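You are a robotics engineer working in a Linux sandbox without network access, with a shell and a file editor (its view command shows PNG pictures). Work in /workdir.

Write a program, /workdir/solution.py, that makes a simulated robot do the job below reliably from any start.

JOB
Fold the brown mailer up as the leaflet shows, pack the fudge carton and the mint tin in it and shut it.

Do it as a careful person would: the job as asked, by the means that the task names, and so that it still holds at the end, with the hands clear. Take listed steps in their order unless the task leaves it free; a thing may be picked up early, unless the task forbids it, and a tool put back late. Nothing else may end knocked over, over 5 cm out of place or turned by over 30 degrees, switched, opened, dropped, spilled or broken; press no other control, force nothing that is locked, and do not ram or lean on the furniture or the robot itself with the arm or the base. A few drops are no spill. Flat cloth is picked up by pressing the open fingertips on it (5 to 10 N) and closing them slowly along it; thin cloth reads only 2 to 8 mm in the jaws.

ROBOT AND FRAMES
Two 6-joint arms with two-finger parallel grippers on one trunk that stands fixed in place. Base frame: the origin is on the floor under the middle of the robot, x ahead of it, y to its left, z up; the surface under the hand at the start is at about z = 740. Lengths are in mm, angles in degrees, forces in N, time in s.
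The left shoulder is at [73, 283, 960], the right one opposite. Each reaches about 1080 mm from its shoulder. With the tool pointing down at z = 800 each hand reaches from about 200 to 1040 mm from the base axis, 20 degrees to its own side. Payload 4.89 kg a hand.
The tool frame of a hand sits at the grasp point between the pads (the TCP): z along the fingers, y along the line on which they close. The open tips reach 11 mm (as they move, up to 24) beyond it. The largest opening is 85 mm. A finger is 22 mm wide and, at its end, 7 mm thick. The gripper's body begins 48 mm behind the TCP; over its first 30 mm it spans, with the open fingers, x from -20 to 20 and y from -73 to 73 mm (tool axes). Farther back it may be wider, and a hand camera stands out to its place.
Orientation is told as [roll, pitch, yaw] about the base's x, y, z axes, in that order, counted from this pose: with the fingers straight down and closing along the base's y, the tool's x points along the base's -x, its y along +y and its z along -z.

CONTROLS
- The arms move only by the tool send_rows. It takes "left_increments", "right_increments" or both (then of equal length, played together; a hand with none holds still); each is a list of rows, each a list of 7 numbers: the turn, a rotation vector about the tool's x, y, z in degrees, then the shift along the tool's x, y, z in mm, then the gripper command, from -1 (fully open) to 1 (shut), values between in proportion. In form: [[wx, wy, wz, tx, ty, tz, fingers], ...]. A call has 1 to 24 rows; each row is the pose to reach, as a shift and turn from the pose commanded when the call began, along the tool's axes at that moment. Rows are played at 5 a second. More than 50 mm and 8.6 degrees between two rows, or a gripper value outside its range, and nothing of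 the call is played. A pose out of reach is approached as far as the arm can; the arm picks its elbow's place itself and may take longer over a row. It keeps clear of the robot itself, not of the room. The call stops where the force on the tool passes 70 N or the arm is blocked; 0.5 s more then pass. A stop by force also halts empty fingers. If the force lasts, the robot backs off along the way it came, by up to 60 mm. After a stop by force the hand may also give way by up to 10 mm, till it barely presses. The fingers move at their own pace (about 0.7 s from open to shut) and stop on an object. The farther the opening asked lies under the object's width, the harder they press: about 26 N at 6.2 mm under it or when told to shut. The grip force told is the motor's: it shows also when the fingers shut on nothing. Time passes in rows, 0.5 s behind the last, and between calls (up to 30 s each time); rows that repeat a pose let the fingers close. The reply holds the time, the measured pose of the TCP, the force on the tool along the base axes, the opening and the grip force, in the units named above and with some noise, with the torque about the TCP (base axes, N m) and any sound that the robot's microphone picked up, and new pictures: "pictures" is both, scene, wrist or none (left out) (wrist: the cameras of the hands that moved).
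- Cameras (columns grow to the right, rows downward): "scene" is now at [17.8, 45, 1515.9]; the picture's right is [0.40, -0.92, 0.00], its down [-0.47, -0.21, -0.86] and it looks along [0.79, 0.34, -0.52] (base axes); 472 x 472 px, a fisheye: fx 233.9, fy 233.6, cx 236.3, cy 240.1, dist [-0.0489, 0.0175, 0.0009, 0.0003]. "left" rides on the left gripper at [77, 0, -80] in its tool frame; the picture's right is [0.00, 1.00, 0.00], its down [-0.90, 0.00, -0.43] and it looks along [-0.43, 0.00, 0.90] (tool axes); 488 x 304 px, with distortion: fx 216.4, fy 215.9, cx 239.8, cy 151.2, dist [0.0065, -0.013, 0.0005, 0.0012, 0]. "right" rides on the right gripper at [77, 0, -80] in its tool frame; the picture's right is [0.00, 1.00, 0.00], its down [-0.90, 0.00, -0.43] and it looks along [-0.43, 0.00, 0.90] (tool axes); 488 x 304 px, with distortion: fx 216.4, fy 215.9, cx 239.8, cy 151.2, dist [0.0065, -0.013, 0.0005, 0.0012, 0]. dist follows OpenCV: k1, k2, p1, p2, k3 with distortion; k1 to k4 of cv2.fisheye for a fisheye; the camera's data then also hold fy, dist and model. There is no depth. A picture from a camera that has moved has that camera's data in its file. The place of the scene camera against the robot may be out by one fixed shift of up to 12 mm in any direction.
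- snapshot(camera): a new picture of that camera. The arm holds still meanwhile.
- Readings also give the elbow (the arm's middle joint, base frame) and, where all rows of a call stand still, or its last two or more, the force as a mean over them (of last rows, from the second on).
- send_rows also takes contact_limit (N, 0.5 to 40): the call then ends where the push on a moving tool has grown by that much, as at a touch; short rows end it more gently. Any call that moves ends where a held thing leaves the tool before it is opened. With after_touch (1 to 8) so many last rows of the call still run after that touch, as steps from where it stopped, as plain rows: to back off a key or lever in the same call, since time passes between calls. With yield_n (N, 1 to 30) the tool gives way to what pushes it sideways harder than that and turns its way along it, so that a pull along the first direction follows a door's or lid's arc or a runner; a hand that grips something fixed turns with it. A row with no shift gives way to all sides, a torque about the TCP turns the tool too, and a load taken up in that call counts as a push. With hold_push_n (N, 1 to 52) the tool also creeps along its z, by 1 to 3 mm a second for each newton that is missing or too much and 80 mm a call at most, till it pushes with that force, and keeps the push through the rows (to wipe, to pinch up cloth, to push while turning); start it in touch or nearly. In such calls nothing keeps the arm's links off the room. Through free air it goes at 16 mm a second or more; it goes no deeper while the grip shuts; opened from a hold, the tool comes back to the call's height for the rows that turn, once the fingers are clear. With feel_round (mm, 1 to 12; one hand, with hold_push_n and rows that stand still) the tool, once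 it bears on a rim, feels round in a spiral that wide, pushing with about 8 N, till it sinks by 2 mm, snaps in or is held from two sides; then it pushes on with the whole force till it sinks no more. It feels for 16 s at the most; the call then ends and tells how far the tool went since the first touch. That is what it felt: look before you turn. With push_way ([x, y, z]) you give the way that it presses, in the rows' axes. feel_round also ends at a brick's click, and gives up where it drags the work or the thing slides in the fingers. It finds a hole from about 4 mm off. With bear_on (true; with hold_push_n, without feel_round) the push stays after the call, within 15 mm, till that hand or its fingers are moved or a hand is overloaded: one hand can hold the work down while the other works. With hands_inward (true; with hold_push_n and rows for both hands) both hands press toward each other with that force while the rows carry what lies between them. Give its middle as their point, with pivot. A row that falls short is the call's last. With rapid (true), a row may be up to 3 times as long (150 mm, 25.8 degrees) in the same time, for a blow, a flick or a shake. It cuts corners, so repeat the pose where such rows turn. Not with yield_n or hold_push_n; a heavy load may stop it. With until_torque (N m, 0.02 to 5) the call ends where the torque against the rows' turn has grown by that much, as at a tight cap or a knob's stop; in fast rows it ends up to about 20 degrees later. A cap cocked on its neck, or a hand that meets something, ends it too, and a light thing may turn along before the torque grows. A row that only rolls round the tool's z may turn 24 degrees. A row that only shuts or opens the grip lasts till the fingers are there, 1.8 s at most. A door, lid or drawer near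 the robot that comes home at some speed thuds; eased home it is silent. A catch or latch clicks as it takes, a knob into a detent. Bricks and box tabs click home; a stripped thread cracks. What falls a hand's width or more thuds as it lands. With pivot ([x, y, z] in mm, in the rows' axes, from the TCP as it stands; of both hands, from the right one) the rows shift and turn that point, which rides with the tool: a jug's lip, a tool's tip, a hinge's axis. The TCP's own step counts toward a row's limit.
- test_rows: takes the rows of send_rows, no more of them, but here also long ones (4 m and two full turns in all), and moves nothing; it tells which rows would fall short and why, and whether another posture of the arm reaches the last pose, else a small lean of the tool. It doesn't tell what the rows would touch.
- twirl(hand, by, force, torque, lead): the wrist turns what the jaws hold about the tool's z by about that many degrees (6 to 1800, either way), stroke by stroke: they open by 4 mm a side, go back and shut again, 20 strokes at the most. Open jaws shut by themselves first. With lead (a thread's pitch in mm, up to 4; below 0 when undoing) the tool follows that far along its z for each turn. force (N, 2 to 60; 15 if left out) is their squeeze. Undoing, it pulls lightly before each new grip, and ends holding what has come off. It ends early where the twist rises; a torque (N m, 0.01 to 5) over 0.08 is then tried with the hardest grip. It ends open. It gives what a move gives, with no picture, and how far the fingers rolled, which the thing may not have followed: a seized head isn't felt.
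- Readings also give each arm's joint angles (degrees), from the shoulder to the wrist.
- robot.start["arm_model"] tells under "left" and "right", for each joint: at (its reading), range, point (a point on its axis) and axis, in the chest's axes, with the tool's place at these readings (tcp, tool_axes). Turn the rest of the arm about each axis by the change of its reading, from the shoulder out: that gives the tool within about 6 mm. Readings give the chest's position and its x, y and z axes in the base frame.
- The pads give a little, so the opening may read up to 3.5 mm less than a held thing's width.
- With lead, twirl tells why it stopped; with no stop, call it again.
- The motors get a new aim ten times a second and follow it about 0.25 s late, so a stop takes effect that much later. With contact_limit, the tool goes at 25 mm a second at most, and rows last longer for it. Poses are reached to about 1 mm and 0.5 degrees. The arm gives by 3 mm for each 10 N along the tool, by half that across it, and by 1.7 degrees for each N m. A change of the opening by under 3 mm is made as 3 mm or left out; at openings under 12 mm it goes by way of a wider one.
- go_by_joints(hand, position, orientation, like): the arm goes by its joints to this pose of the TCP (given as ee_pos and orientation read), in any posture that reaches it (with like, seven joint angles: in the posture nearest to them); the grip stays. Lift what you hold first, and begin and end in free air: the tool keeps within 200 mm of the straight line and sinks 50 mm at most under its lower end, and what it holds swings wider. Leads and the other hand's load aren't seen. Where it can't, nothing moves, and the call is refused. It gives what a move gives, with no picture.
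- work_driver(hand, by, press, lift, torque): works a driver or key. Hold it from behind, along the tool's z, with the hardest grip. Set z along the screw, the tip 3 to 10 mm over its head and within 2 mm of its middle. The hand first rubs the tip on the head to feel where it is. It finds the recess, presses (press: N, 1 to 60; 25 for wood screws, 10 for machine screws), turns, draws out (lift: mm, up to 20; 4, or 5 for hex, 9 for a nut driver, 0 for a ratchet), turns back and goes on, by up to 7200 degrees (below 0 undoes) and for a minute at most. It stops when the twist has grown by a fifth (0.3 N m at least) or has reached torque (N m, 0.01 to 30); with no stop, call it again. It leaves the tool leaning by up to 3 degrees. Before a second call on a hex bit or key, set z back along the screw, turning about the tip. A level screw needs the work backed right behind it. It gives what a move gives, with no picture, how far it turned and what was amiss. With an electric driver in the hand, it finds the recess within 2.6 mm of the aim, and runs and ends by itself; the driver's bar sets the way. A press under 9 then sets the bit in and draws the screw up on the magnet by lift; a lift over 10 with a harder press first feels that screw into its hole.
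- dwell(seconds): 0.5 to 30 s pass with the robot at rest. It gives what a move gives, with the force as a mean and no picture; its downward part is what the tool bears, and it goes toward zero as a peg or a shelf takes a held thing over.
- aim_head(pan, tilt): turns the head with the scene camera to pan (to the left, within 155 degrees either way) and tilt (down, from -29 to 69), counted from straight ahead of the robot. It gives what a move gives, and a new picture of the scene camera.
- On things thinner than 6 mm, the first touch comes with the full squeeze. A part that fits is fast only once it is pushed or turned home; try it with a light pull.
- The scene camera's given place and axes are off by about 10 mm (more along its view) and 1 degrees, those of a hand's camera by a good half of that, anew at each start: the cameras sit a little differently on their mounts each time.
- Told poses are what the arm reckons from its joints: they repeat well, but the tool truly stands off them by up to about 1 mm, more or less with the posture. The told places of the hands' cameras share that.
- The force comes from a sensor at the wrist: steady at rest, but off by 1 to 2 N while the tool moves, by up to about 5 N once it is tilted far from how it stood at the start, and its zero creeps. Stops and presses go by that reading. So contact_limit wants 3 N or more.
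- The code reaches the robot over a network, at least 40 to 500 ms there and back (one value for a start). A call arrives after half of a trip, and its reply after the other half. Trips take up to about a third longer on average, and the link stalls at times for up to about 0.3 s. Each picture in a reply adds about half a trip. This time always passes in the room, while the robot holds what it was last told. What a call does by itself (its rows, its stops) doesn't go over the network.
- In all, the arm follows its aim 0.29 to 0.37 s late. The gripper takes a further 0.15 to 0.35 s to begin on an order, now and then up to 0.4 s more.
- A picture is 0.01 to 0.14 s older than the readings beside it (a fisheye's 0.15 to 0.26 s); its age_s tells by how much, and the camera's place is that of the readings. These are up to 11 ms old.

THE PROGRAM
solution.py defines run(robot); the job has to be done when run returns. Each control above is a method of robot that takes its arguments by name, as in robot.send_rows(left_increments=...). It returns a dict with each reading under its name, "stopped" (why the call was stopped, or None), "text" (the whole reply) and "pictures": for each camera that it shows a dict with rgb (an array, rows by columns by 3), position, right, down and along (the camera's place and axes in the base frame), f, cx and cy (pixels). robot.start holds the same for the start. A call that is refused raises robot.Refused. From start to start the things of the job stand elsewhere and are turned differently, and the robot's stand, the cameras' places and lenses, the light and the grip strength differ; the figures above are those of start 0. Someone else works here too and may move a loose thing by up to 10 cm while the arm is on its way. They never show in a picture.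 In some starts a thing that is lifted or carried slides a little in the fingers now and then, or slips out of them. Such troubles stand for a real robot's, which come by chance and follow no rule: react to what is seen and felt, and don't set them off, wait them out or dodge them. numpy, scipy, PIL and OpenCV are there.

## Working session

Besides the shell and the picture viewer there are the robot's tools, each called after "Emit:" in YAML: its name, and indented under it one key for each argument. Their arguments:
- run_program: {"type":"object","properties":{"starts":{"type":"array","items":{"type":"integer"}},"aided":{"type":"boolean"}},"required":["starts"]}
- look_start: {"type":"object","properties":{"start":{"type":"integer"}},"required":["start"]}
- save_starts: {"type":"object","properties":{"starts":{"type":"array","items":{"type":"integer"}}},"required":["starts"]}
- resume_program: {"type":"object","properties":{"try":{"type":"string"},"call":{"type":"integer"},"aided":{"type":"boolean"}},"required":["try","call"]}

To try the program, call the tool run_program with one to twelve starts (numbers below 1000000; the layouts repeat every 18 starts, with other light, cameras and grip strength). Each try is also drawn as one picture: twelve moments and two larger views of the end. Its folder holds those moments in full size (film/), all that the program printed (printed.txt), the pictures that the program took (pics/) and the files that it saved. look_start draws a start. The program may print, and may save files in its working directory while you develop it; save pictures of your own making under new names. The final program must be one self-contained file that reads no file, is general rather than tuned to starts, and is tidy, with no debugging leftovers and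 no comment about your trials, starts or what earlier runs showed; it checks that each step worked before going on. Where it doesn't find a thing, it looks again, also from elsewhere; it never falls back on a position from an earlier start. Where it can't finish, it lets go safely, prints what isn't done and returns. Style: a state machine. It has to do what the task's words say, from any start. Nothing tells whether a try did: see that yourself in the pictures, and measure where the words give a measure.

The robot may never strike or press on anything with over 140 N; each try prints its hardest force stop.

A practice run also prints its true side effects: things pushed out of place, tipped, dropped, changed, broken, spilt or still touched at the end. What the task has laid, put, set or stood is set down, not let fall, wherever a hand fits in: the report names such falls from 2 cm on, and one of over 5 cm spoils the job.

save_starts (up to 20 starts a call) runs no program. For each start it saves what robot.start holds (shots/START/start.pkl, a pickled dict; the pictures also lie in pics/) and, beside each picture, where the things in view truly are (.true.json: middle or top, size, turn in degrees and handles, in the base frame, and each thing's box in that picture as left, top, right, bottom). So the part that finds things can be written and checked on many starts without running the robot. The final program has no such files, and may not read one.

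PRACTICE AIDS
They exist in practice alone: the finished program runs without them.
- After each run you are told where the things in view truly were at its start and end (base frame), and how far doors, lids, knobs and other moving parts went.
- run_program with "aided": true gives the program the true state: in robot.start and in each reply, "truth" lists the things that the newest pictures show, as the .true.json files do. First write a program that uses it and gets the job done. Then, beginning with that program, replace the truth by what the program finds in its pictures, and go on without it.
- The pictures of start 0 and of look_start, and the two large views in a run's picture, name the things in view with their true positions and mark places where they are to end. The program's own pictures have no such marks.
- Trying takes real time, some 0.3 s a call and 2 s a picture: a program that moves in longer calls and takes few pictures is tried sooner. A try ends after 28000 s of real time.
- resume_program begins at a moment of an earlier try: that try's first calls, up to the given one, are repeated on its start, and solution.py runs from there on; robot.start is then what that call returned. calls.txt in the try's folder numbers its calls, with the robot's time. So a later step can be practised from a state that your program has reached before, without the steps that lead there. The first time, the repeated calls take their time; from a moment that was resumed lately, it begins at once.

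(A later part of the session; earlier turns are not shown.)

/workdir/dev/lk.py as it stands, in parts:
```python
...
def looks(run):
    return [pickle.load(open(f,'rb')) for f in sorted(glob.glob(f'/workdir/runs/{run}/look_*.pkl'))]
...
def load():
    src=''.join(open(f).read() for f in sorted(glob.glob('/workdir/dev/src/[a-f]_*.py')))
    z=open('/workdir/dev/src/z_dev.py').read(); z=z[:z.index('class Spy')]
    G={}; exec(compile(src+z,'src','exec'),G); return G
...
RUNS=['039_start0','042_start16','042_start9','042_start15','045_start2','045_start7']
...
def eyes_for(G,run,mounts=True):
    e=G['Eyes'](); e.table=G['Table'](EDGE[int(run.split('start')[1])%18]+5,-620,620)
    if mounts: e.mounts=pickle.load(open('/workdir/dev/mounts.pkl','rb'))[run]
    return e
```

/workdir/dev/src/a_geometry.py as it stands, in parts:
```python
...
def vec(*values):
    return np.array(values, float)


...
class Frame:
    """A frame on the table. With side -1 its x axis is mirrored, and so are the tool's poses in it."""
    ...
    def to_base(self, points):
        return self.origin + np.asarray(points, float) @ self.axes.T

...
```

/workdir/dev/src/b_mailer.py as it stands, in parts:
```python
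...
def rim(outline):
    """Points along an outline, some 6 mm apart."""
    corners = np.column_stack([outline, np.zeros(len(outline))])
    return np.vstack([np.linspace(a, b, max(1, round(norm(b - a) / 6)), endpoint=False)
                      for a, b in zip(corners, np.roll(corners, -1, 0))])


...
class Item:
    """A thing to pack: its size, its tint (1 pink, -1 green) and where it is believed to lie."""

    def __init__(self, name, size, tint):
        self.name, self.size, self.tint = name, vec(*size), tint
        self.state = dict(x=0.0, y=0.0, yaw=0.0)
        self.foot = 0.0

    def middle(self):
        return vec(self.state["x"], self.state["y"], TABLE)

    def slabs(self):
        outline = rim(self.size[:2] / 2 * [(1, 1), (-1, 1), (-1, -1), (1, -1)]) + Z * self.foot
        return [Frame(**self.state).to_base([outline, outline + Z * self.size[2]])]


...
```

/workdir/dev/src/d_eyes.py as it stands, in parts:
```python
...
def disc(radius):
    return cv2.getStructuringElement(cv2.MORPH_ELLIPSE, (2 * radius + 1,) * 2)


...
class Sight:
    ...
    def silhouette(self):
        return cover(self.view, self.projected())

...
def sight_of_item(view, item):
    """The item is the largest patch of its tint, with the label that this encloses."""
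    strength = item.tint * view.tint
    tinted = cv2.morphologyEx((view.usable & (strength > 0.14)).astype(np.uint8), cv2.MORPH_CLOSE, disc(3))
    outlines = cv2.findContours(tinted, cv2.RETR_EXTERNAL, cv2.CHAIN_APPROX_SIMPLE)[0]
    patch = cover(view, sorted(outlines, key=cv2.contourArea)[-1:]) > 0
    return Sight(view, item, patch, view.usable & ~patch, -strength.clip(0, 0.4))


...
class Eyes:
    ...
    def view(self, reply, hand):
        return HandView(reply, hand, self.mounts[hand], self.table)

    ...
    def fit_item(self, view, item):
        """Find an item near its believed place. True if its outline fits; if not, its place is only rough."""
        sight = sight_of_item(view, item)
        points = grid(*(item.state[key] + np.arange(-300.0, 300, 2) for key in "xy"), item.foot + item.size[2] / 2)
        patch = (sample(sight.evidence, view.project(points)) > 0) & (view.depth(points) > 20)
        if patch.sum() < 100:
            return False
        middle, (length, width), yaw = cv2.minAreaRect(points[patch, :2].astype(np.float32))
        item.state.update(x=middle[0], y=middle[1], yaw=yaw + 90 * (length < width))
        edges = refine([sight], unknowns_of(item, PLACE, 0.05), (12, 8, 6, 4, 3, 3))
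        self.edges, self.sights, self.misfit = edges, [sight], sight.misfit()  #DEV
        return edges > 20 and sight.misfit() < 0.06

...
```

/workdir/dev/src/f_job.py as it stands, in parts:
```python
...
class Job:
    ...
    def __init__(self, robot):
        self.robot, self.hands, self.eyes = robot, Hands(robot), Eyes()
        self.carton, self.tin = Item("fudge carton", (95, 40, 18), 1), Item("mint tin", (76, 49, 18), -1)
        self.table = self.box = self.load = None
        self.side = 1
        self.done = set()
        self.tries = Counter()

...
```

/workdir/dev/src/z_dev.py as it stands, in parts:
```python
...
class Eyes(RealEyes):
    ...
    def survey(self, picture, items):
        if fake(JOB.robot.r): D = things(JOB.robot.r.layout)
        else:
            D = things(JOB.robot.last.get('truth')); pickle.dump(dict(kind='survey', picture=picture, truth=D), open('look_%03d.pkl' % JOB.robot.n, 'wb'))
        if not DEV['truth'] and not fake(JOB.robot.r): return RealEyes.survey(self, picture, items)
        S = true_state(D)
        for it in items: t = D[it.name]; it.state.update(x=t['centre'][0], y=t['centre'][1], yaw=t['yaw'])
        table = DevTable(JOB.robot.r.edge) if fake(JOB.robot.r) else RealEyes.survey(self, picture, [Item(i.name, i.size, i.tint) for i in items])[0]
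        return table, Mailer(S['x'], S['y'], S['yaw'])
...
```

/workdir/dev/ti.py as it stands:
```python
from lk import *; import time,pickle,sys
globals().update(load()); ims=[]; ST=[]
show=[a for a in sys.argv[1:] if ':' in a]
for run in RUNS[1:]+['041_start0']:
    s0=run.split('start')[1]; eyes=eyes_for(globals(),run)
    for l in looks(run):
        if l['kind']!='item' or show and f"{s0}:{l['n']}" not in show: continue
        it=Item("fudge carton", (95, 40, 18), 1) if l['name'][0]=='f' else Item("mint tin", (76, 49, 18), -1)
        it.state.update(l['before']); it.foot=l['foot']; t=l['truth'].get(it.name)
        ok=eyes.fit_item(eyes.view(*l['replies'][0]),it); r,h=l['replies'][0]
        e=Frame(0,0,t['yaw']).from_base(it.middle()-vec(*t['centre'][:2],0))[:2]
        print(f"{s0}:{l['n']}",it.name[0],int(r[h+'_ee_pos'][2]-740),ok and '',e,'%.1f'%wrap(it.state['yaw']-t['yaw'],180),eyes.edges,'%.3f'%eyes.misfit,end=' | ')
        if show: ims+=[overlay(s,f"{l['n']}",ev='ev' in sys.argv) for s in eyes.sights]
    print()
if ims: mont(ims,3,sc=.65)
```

View /tmp/a.png

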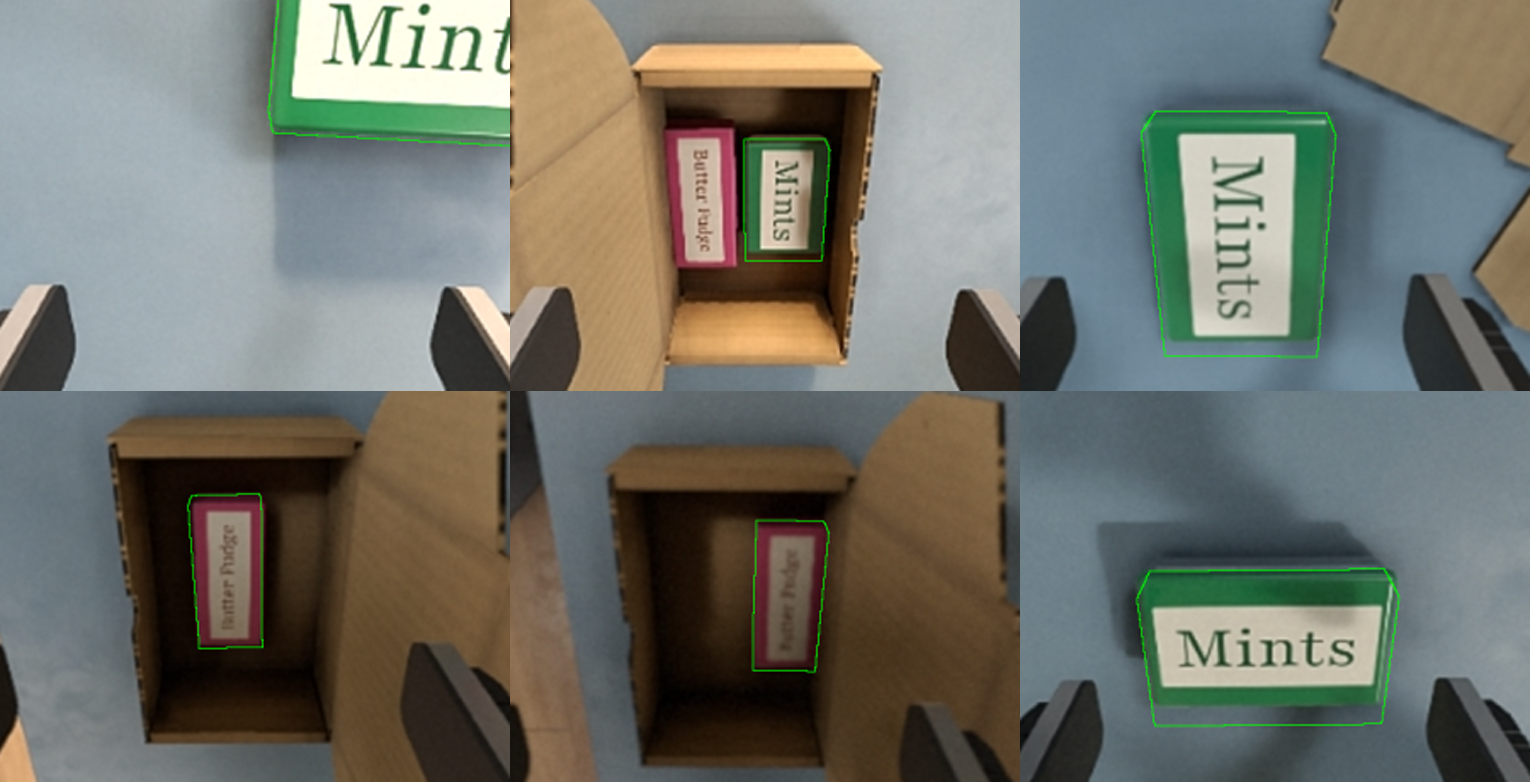

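```bash
cd /workdir/dev && python3 - <<'E'
p='src/b_mailer.py'; s=open(p).read()
s=s.replace('''    """A thing to pack: its size, its tint (1 pink, -1 green) and where it is believed to lie."""

    def __init__(self, name, size, tint):
        self.name, self.size, self.tint = name, vec(*size), tint
''','''    """A thing to pack: its size, its tint (1 pink, -1 green), how far down from its top the tint goes, and
    where it is believed to lie."""

    def __init__(self, name, size, tint, band):
        self.name, self.size, self.tint, self.band = name, vec(*size), tint, band
''')
s=s.replace('''        outline = rim(self.size[:2] / 2 * [(1, 1), (-1, 1), (-1, -1), (1, -1)]) + Z * self.foot
        return [Frame(**self.state).to_base([outline, outline + Z * self.size[2]])]''','''        top = rim(self.size[:2] / 2 * [(1, 1), (-1, 1), (-1, -1), (1, -1)]) + Z * (self.foot + self.size[2])
        return [Frame(**self.state).to_base([top, top - Z * self.band])]''')
open(p,'w').write(s)
p='src/f_job.py'; s=open(p).read()
s=s.replace('''        self.carton, self.tin = Item("fudge carton", (95, 40, 18), 1), Item("mint tin", (76, 49, 18), -1)
''','''        self.carton, self.tin = Item("fudge carton", (95, 40, 18), 1, 18), Item("mint tin", (76, 49, 18), -1, 6)
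''')
open(p,'w').write(s)
p='src/d_eyes.py'; s=open(p).read()
s=s.replace('strength > 0.14','strength > 0.22').replace('item.foot + item.size[2] / 2)\n        patch','item.foot + item.size[2] - item.band / 2)\n        patch')
open(p,'w').write(s)
p='src/z_dev.py'; s=open(p).read()
s=s.replace('Item(i.name, i.size, i.tint)','Item(i.name, i.size, i.tint, i.band)')
open(p,'w').write(s)
E
sed -i 's/(95, 40, 18), 1)/(95, 40, 18), 1, 18)/; s/(76, 49, 18), -1)/(76, 49, 18), -1, 6)/' ti.py; python3 ti.py
python3 - <<'E'
from lk import *
globals().update(load())
for run in RUNS[1:]+['041_start0']:
    eyes=eyes_for(globals(),run); o=[]
    for l in looks(run):
        if l['kind']!='item': continue
        it=Item("fudge carton", (95, 40, 18), 1,18) if l['name'][0]=='f' else Item("mint tin", (76, 49, 18), -1,6)
        t=l['truth'][it.name]; it.state.update(x=t['centre'][0],y=t['centre'][1],yaw=t['yaw']); it.foot=l['foot']
        v=eyes.view(*l['replies'][0]); s=sight_of_item(v,it); m=s.silhouette()
        o.append('%s%.2f/%.2f'%(it.name[0],np.percentile(it.tint*v.tint[m>0],70),np.percentile(it.tint*v.tint[v.usable&(cv2.dilate(m,disc(5))==0)],99.5)))
    print(*o)
E
```

```text
16:223 f 138  [-1.5  0.7] 0.5 43 0.002 | 16:234 f 139  [-0.8 -0. ] 0.3 45 0.001 | 16:236 f 59  [-0.4 -0.1] 0.3 43 0.001 | 16:248 f 199  [-1.1 -1.4] 1.5 21 0.003 | 16:260 f 199  [-0.4 -1.6] 0.5 44 0.003 | 16:267 m 139  [-0.9  0.4] -0.3 37 0.002 | 16:278 m 139  [-2.3  0.7] -0.1 38 0.001 | 16:280 m 54 False [-2.1  1.6] 0.1 19 0.001 | 16:292 m 199  [-1.8 -0.9] 0.2 34 0.003 | 
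9:214 f 138  [-0.1  0.1] 0.2 44 0.001 | 9:216 f 60  [ 0.  -0.3] 0.4 43 0.001 | 9:227 f 199  [-0.6  1.5] -0.5 27 0.003 | 9:239 f 199  [0.8 0.8] 0.5 39 0.005 | 9:246 m 139  [-0.3 -0.7] -0.1 38 0.001 | 9:248 m 54  [-0.4 -2. ] -0.5 21 0.001 | 9:259 m 140  [-1.2 -1. ] -0.4 38 0.001 | 9:261 m 54  [-0.9 -0.6] 0.2 26 0.001 | 9:273 m 199  [ 1.4 -0.9] 0.5 38 0.003 | 
15:4 f 139  [-0.6 -0.3] -0.4 45 0.001 | 15:11 f 139  [ 0.3 -0.4] -0.0 45 0.001 | 15:14 f 140  [ 0.5 -0.3] 0.0 45 0.001 | 15:16 f 60  [-0.  -0.4] 0.1 42 0.001 | 15:25 f 139  [-0.6  0.2] -0.1 45 0.001 | 15:28 m 139  [ 0.3 -0.3] -0.9 39 0.001 | 15:30 m 57  [0.5 0.4] -0.7 31 0.003 | 15:39 m 140  [0.1 0. ] -0.2 38 0.001 | 15:250 f 138  [-0.4  0.1] -0.1 45 0.001 | 15:252 f 59  [-1.   0.1] 0.3 42 0.001 | 15:264 f 198  [0.  1.8] 2.0 29 0.002 | 15:276 f 199  [ 0.4 -0.8] 0.7 42 0.002 | 15:283 m 139  [0.2 0.2] -0.3 38 0.001 | 15:285 m 54 False [-0.5  0.1] -0.4 20 0.005 | 15:297 m 200  [-0.6  0.3] 0.3 39 0.003 | 
2:205 f 139  [-1.1 -0.6] -0.1 44 0.001 | 2:207 f 59  [-1.8  0.1] 0.0 43 0.001 | 2:219 f 199  [-0.9  0.9] 1.4 27 0.003 | 2:231 f 199  [-0.5  0.7] -0.6 42 0.002 | 2:238 m 139  [0.4 0.7] -1.0 38 0.002 | 2:249 m 138  [1.  0.5] -0.9 36 0.001 | 2:251 m 53 False [0.7 0.2] -0.6 20 0.001 | 2:263 m 199  [ 0.6 -0.4] 0.2 38 0.003 | 
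7:4 m 139  [ 0.4 -0.8] 0.9 39 0.001 | 7:6 m 57  [ 1. -1.] 0.7 34 0.001 | 7:15 m 139  [ 1.1 -0.3] 0.2 38 0.001 | 7:237 f 139  [-0.   1.3] 0.7 45 0.001 | 7:239 f 59  [-0.5  0.7] 0.7 42 0.001 | 7:251 f 199 False [0.6 0.5] 1.2 15 0.002 | 7:263 f 198  [ 0.7 -0.4] 0.4 41 0.004 | 7:270 m 138  [ 1.1 -0.4] 0.2 38 0.001 | 7:272 m 53  [0.4 1.2] 0.2 24 0.006 | 7:284 m 199  [-1.2 -0.2] 0.2 37 0.003 | 
0:236 f 139  [0.3 0.1] -0.1 45 0.001 | 0:238 f 60  [0.8 0.9] -0.0 37 0.000 | 0:250 f 200 False [0.8 0.5] 2.0 8 0.014 | 0:262 f 199 False [-1.6  0.2] -0.3 40 0.064 | 0:268 m 140  [0.3 0.3] -0.1 38 0.001 | 0:270 m 54  [ 0.6 -1.9] 0.1 28 0.001 | 0:280 m 140  [-0.5 -0.4] -0.1 38 0.002 | 0:282 m 55  [-0.2 -2.1] 0.2 26 0.001 | 0:294 m 200  [ 2.5 -0. ] 0.5 40 0.003 | 
f0.52/0.03 f0.47/0.02 f0.53/0.03 f0.45/0.04 f0.44/0.04 m0.33/0.05 m0.36/0.05 m0.38/0.01 m0.31/0.09
f0.47/0.04 f0.51/0.03 f0.46/0.03 f0.41/0.05 m0.45/0.06 m0.44/0.02 m0.43/0.06 m0.43/0.02 m0.31/0.11
f0.51/0.03 f0.48/0.02 f0.48/0.02 f0.53/0.02 f0.51/0.01 m0.36/0.04 m0.48/0.04 m0.45/0.02 f0.50/0.02 f0.53/0.02 f0.52/0.06 f0.54/0.05 m0.43/0.01 m0.42/0.01 m0.30/0.08
f0.49/0.01 f0.53/0.02 f0.48/0.03 f0.48/0.03 m0.31/0.04 m0.32/0.05 m0.35/0.01 m0.29/0.09
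m0.35/0.05 m0.44/0.05 m0.41/0.05 f0.49/0.02 f0.53/0.03 f0.56/0.10 f0.49/0.09 m0.38/0.03 m0.34/0.01 m0.30/0.09
f0.46/0.02 f0.54/0.02 f0.53/0.08 f0.45/0.10 m0.43/0.05 m0.44/0.02 m0.34/0.05 m0.42/0.03 m0.34/0.09
```

```bash
cd /workdir && ls shots | tr '\n' ' '; python3 - <<'E'
import json,glob,numpy as np
for s in sorted(int(d.split('/')[1]) for d in glob.glob('shots/*')):
    D={}
    for f in glob.glob(f'shots/{s}/pics/*.true.json'):
        T=json.load(open(f)); T=T.get('things',T) if isinstance(T,dict) else T
        D.update({t['name']:t for t in T})
    o=[]
    for n,t in D.items():
        if n in('brown mailer','fudge carton','mint tin') or not n.startswith('brown'):
            if 'centre' in t: o.append('%s(%d,%d)%d%s'%(n[:5],*t['centre'][:2],t.get('yaw',0),'' if n[:5] in ('fudge','mint ','brown','leafl') and 0 else '' if tuple(t.get('size',()))[:2] in ((95,40),(76,49)) or n[0] in 'bl' else t.get('size')))
    print(s,*o)
E
```

```text
0 1 10 11 12 13 14 15 16 17 2 3 4 5 6 7 8 9 0 brown(685,101)168 fudge(743,352)175 mint (812,-246)172
1 brown(737,100)29 fudge(878,389)101 mint (937,-173)-156
2 brown(709,-18)43 fudge(732,358)117 mint (936,-340)154
3 brown(766,2)157 fudge(734,288)120 mint (759,-382)108
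4 brown(806,20)52 fudge(762,347)-157 mint (759,-233)148
5 brown(763,45)-23 fudge(707,426)66 mint (909,-217)-103
6 brown(716,71)32 fudge(909,358)30 mint (778,-299)-63
7 brown(623,-34)-99 fudge(812,267)-116 mint (747,-263)22
8 brown(590,9)-101 fudge(641,257)-39 mint (562,-346)-134
9 brown(673,-46)109 fudge(621,363)117 mint (639,-426)-175
10 brown(600,-55)-126 fudge(848,172)-10 mint (743,-298)178
11 brown(760,-45)19 fudge(846,247)-148 mint (699,-325)166
12 brown(624,-95)-152 fudge(691,251)-163 mint (786,-386)-117
13 brown(600,56)-139 fudge(770,398)-145 mint (665,-248)-146
14 brown(713,16)-56 fudge(850,259)60 mint (770,-246)-94
15 brown(879,77)45 fudge(953,312)136 mint (807,-152)-21
16 brown(734,10)-54 fudge(1009,293)40 mint (951,-318)-25
17 brown(686,136)124 fudge(690,504)47 mint (832,-175)118
```

```bash
cd /workdir && grep -h -i "reach\|short" runs/*/printed.txt | cut -c1-330 | sort | uniq | awk '{k=substr($0,10,25); if(!(k in s)){s[k]=1; print}}' | head -8; echo; grep -h "^   \[" runs/04[1-5]*/printed.txt | sed 's/\[[0-9]*\]//' | cut -c1-110 | sort | uniq -c | sort -rn | head; cat runs/045_start7/printed.txt | cut -c1-170 | sed -n 1,200p | grep -v "item\[" | head -90
```

```text
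   [254]  left hand out of reach, approached as far as the arm can: row 16 (row 16: the arm would meet the other arm; sh
   [273]  right hand out of reach, approached as far as the arm can: row 6 (row 6: joint 3 at its end (1 is at the shoul
[35]  L tip[-48.   97.  121.7] cmd[-0. 66. 32.] F[ 1.3 -0.1  0.3] gap 85.3  ['left hand out of reach, approached as far as the arm can: row 16 (row 16: joint 3 at its e']
[47]  L tip[-49.2  98.1 122.6] cmd[-200.   60.  170.] F[-0.5 -0.1  0.1] gap 85.3  ['left hand out of reach, approached as far as the arm can: row 1 (row 1: joint 3 at its end']

     11      heard: click, click
      1     stopped in row 6 (right hand): the arm was blocked (forearm on something outside); the com
      1     stopped in row 18 (left hand): the force on the tool passed its limit at 70 N (the reading
== survey +1 call 0 t=0
== clear_table +1 call 2 t=4
== clear_table +1 call 16 t=29
== line_up +1 call 16 t=29
  T[20] look d[0. 0.] -0.2 t0
== drag +1 call 20 t=33
== line_up +1 call 25 t=44
  T[29] look d[3.4 1.5] 1.4 t0
== drag +1 call 29 t=46
== line_up +1 call 34 t=57
  T[38] look d[-0.3  2.5] -0.0 t0
== drag +1 call 38 t=58
== line_up +1 call 43 t=70
  T[47] look d[1.4 1.3] 0.3 t0
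== drag +1 call 47 t=72
== line_up +1 call 52 t=82
  T[56] look d[-2.3  1.7] 2.2 t0
== calibrate +1 call 56 t=84
== line_up +1 call 75 t=125
  T[79] look d[0. 0.] 0.0 t0
== front_wall +1 call 79 t=129
== back_wall +1 call 89 t=155
== turn_to_front +1 call 104 t=210
== take_hold +1 call 110 t=229
  T[115] look d[-1.  0.] 0.5 t0 li=-6 ba=74 fr=70
  T[121] look d[0. 0.] 0.1 t0 fr=87 ba=74 li=-6
== ears +1 call 121 t=250
  T[134] look d[0. 0.] 0.0 t0 fr=87 ba=69 RFE=92 li=-6 RBE=96
  T[140] look d[0. 0.] 0.0 t0 fr=87 RFE=92 RBE=96 ba=70 li=-6
== ears -1 call 140 t=303
  T[153] look d[0. 0.] 0.0 t0 fr=87 RFE=92 RBE=96 ba=68 LFE=92 li=-6 LBE=98
== straighten -1 call 153 t=346
  T[160] look d[1. 0.] 0.0 t0 fr=87 RFE=92 RBE=96 ba=80 LFE=92 li=-6 LBE=90
== outer_wall -1 call 160 t=363
  T[173] look d[0. 0.] 0.0 t1 fr=87 RFE=92 RBE=96 ba=80 LFE=92 LI=12 li=-6
  T[179] look d[0. 0.] -0.1 t1 fr=87 LFE=92 LO=48 LI=12 LR=46 LBE=88 ba=79 RFE=92 li=-6 RBE=96
== outer_wall +1 call 179 t=413
  T[192] look d[-1.  0.] 0.1 t1 fr=87 LFE=92 LO=48 LI=12 LR=46 LBE=88 ba=79 RFE=92 RI=16 li=-6
== inner_wall +1 call 192 t=452
   [206]  heard: click, click
  T[211] look d[0. 0.] 0.0 t2 fr=90 LFE=92 LO=48 LBE=88 LI=12 LR=46 ba=88 li=-6 RFE=90 RI=90
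  T[217] look d[0. 0.] 0.0 t2 li=-6 LI=12
== inner_wall -1 call 217 t=519
   [225]  heard: click, click
  T[230] look d[0. 0.] 0.0 t2 li=-6 LI=87 LR=93
== pack_carton -1 call 231 t=564
  T[235] look d[ 0. -1.] 0.0 t0 li=-6 LR=93 LI=87 ba=89
== push_carton -1 call 247 t=598
  T[250] look d[-1.  5.] 0.0 t0 li=-8 LR=93 LI=87 ba=89 f[ 2. -0. 12.] -1
  T[262] look d[-0.  1.] -0.1 t0 li=-7 LR=93 LI=87 ba=89 f[ 0.3 33.  12. ] -1
== pack_tin -1 call 264 t=630
  T[268] look d[0. 0.] 0.0 t0 li=-7 ba=89 LR=93 f[ 0.3 32.  12. ] -0
  T[283] look d[0. 0.] 0.0 t0 li=-7 ba=89 LR=93 f[ 0.3 32.  12. ] -0 m[ -0.1 -17.   12. ] -0
== wing -1 call 285 t=671
  T[288] look d[0. 0.] 0.0 t0 li=-7 LR=93 LI=87 ba=89 f[ 0.3 32.  12. ] -0 m[ -0.1 -17.   12. ] -0
  T[305] look d[-1. -0.] -0.5 t0 ba=90 li=-7 LI=87 LR=93 f[ 1. 33. 12.] 0 m[ -0. -17.  12.] -1
== wing +1 call 307 t=737
  T[310] look d[0. 0.] 0.0 t0 li=-7 ba=90 LR=93 LI=87 f[ 1. 33. 12.] 0 m[ -0. -17.  12.] 0
  T[327] look d[ 1. -0.] 0.0 t0 LR=93 LI=88 ba=90 li=-7 RW=96 f[ 2. 32. 12.] 0 m[  1. -17.  12.] 0
== flap +1 call 327 t=794
== shut +1 call 336 t=827
  T[340] look d[1. 4.] 0.0 t0 RW=96 fl=50 li=23 LI=88 ba=90 f[ 2. 36. 12.] 0 m[  1. -14.  12.] 0
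  T[353] look d[ 1. -3.] 0.0 t0 RW=96 ba=91 LI=88 f[ 0. 29. 12.] 0 m[ -1. -21.  12.] 0
END call 354 t 880.1
  T[355] end d[0. 0.] 0.0 t0 m[ -2. -18.  12.] 0
```

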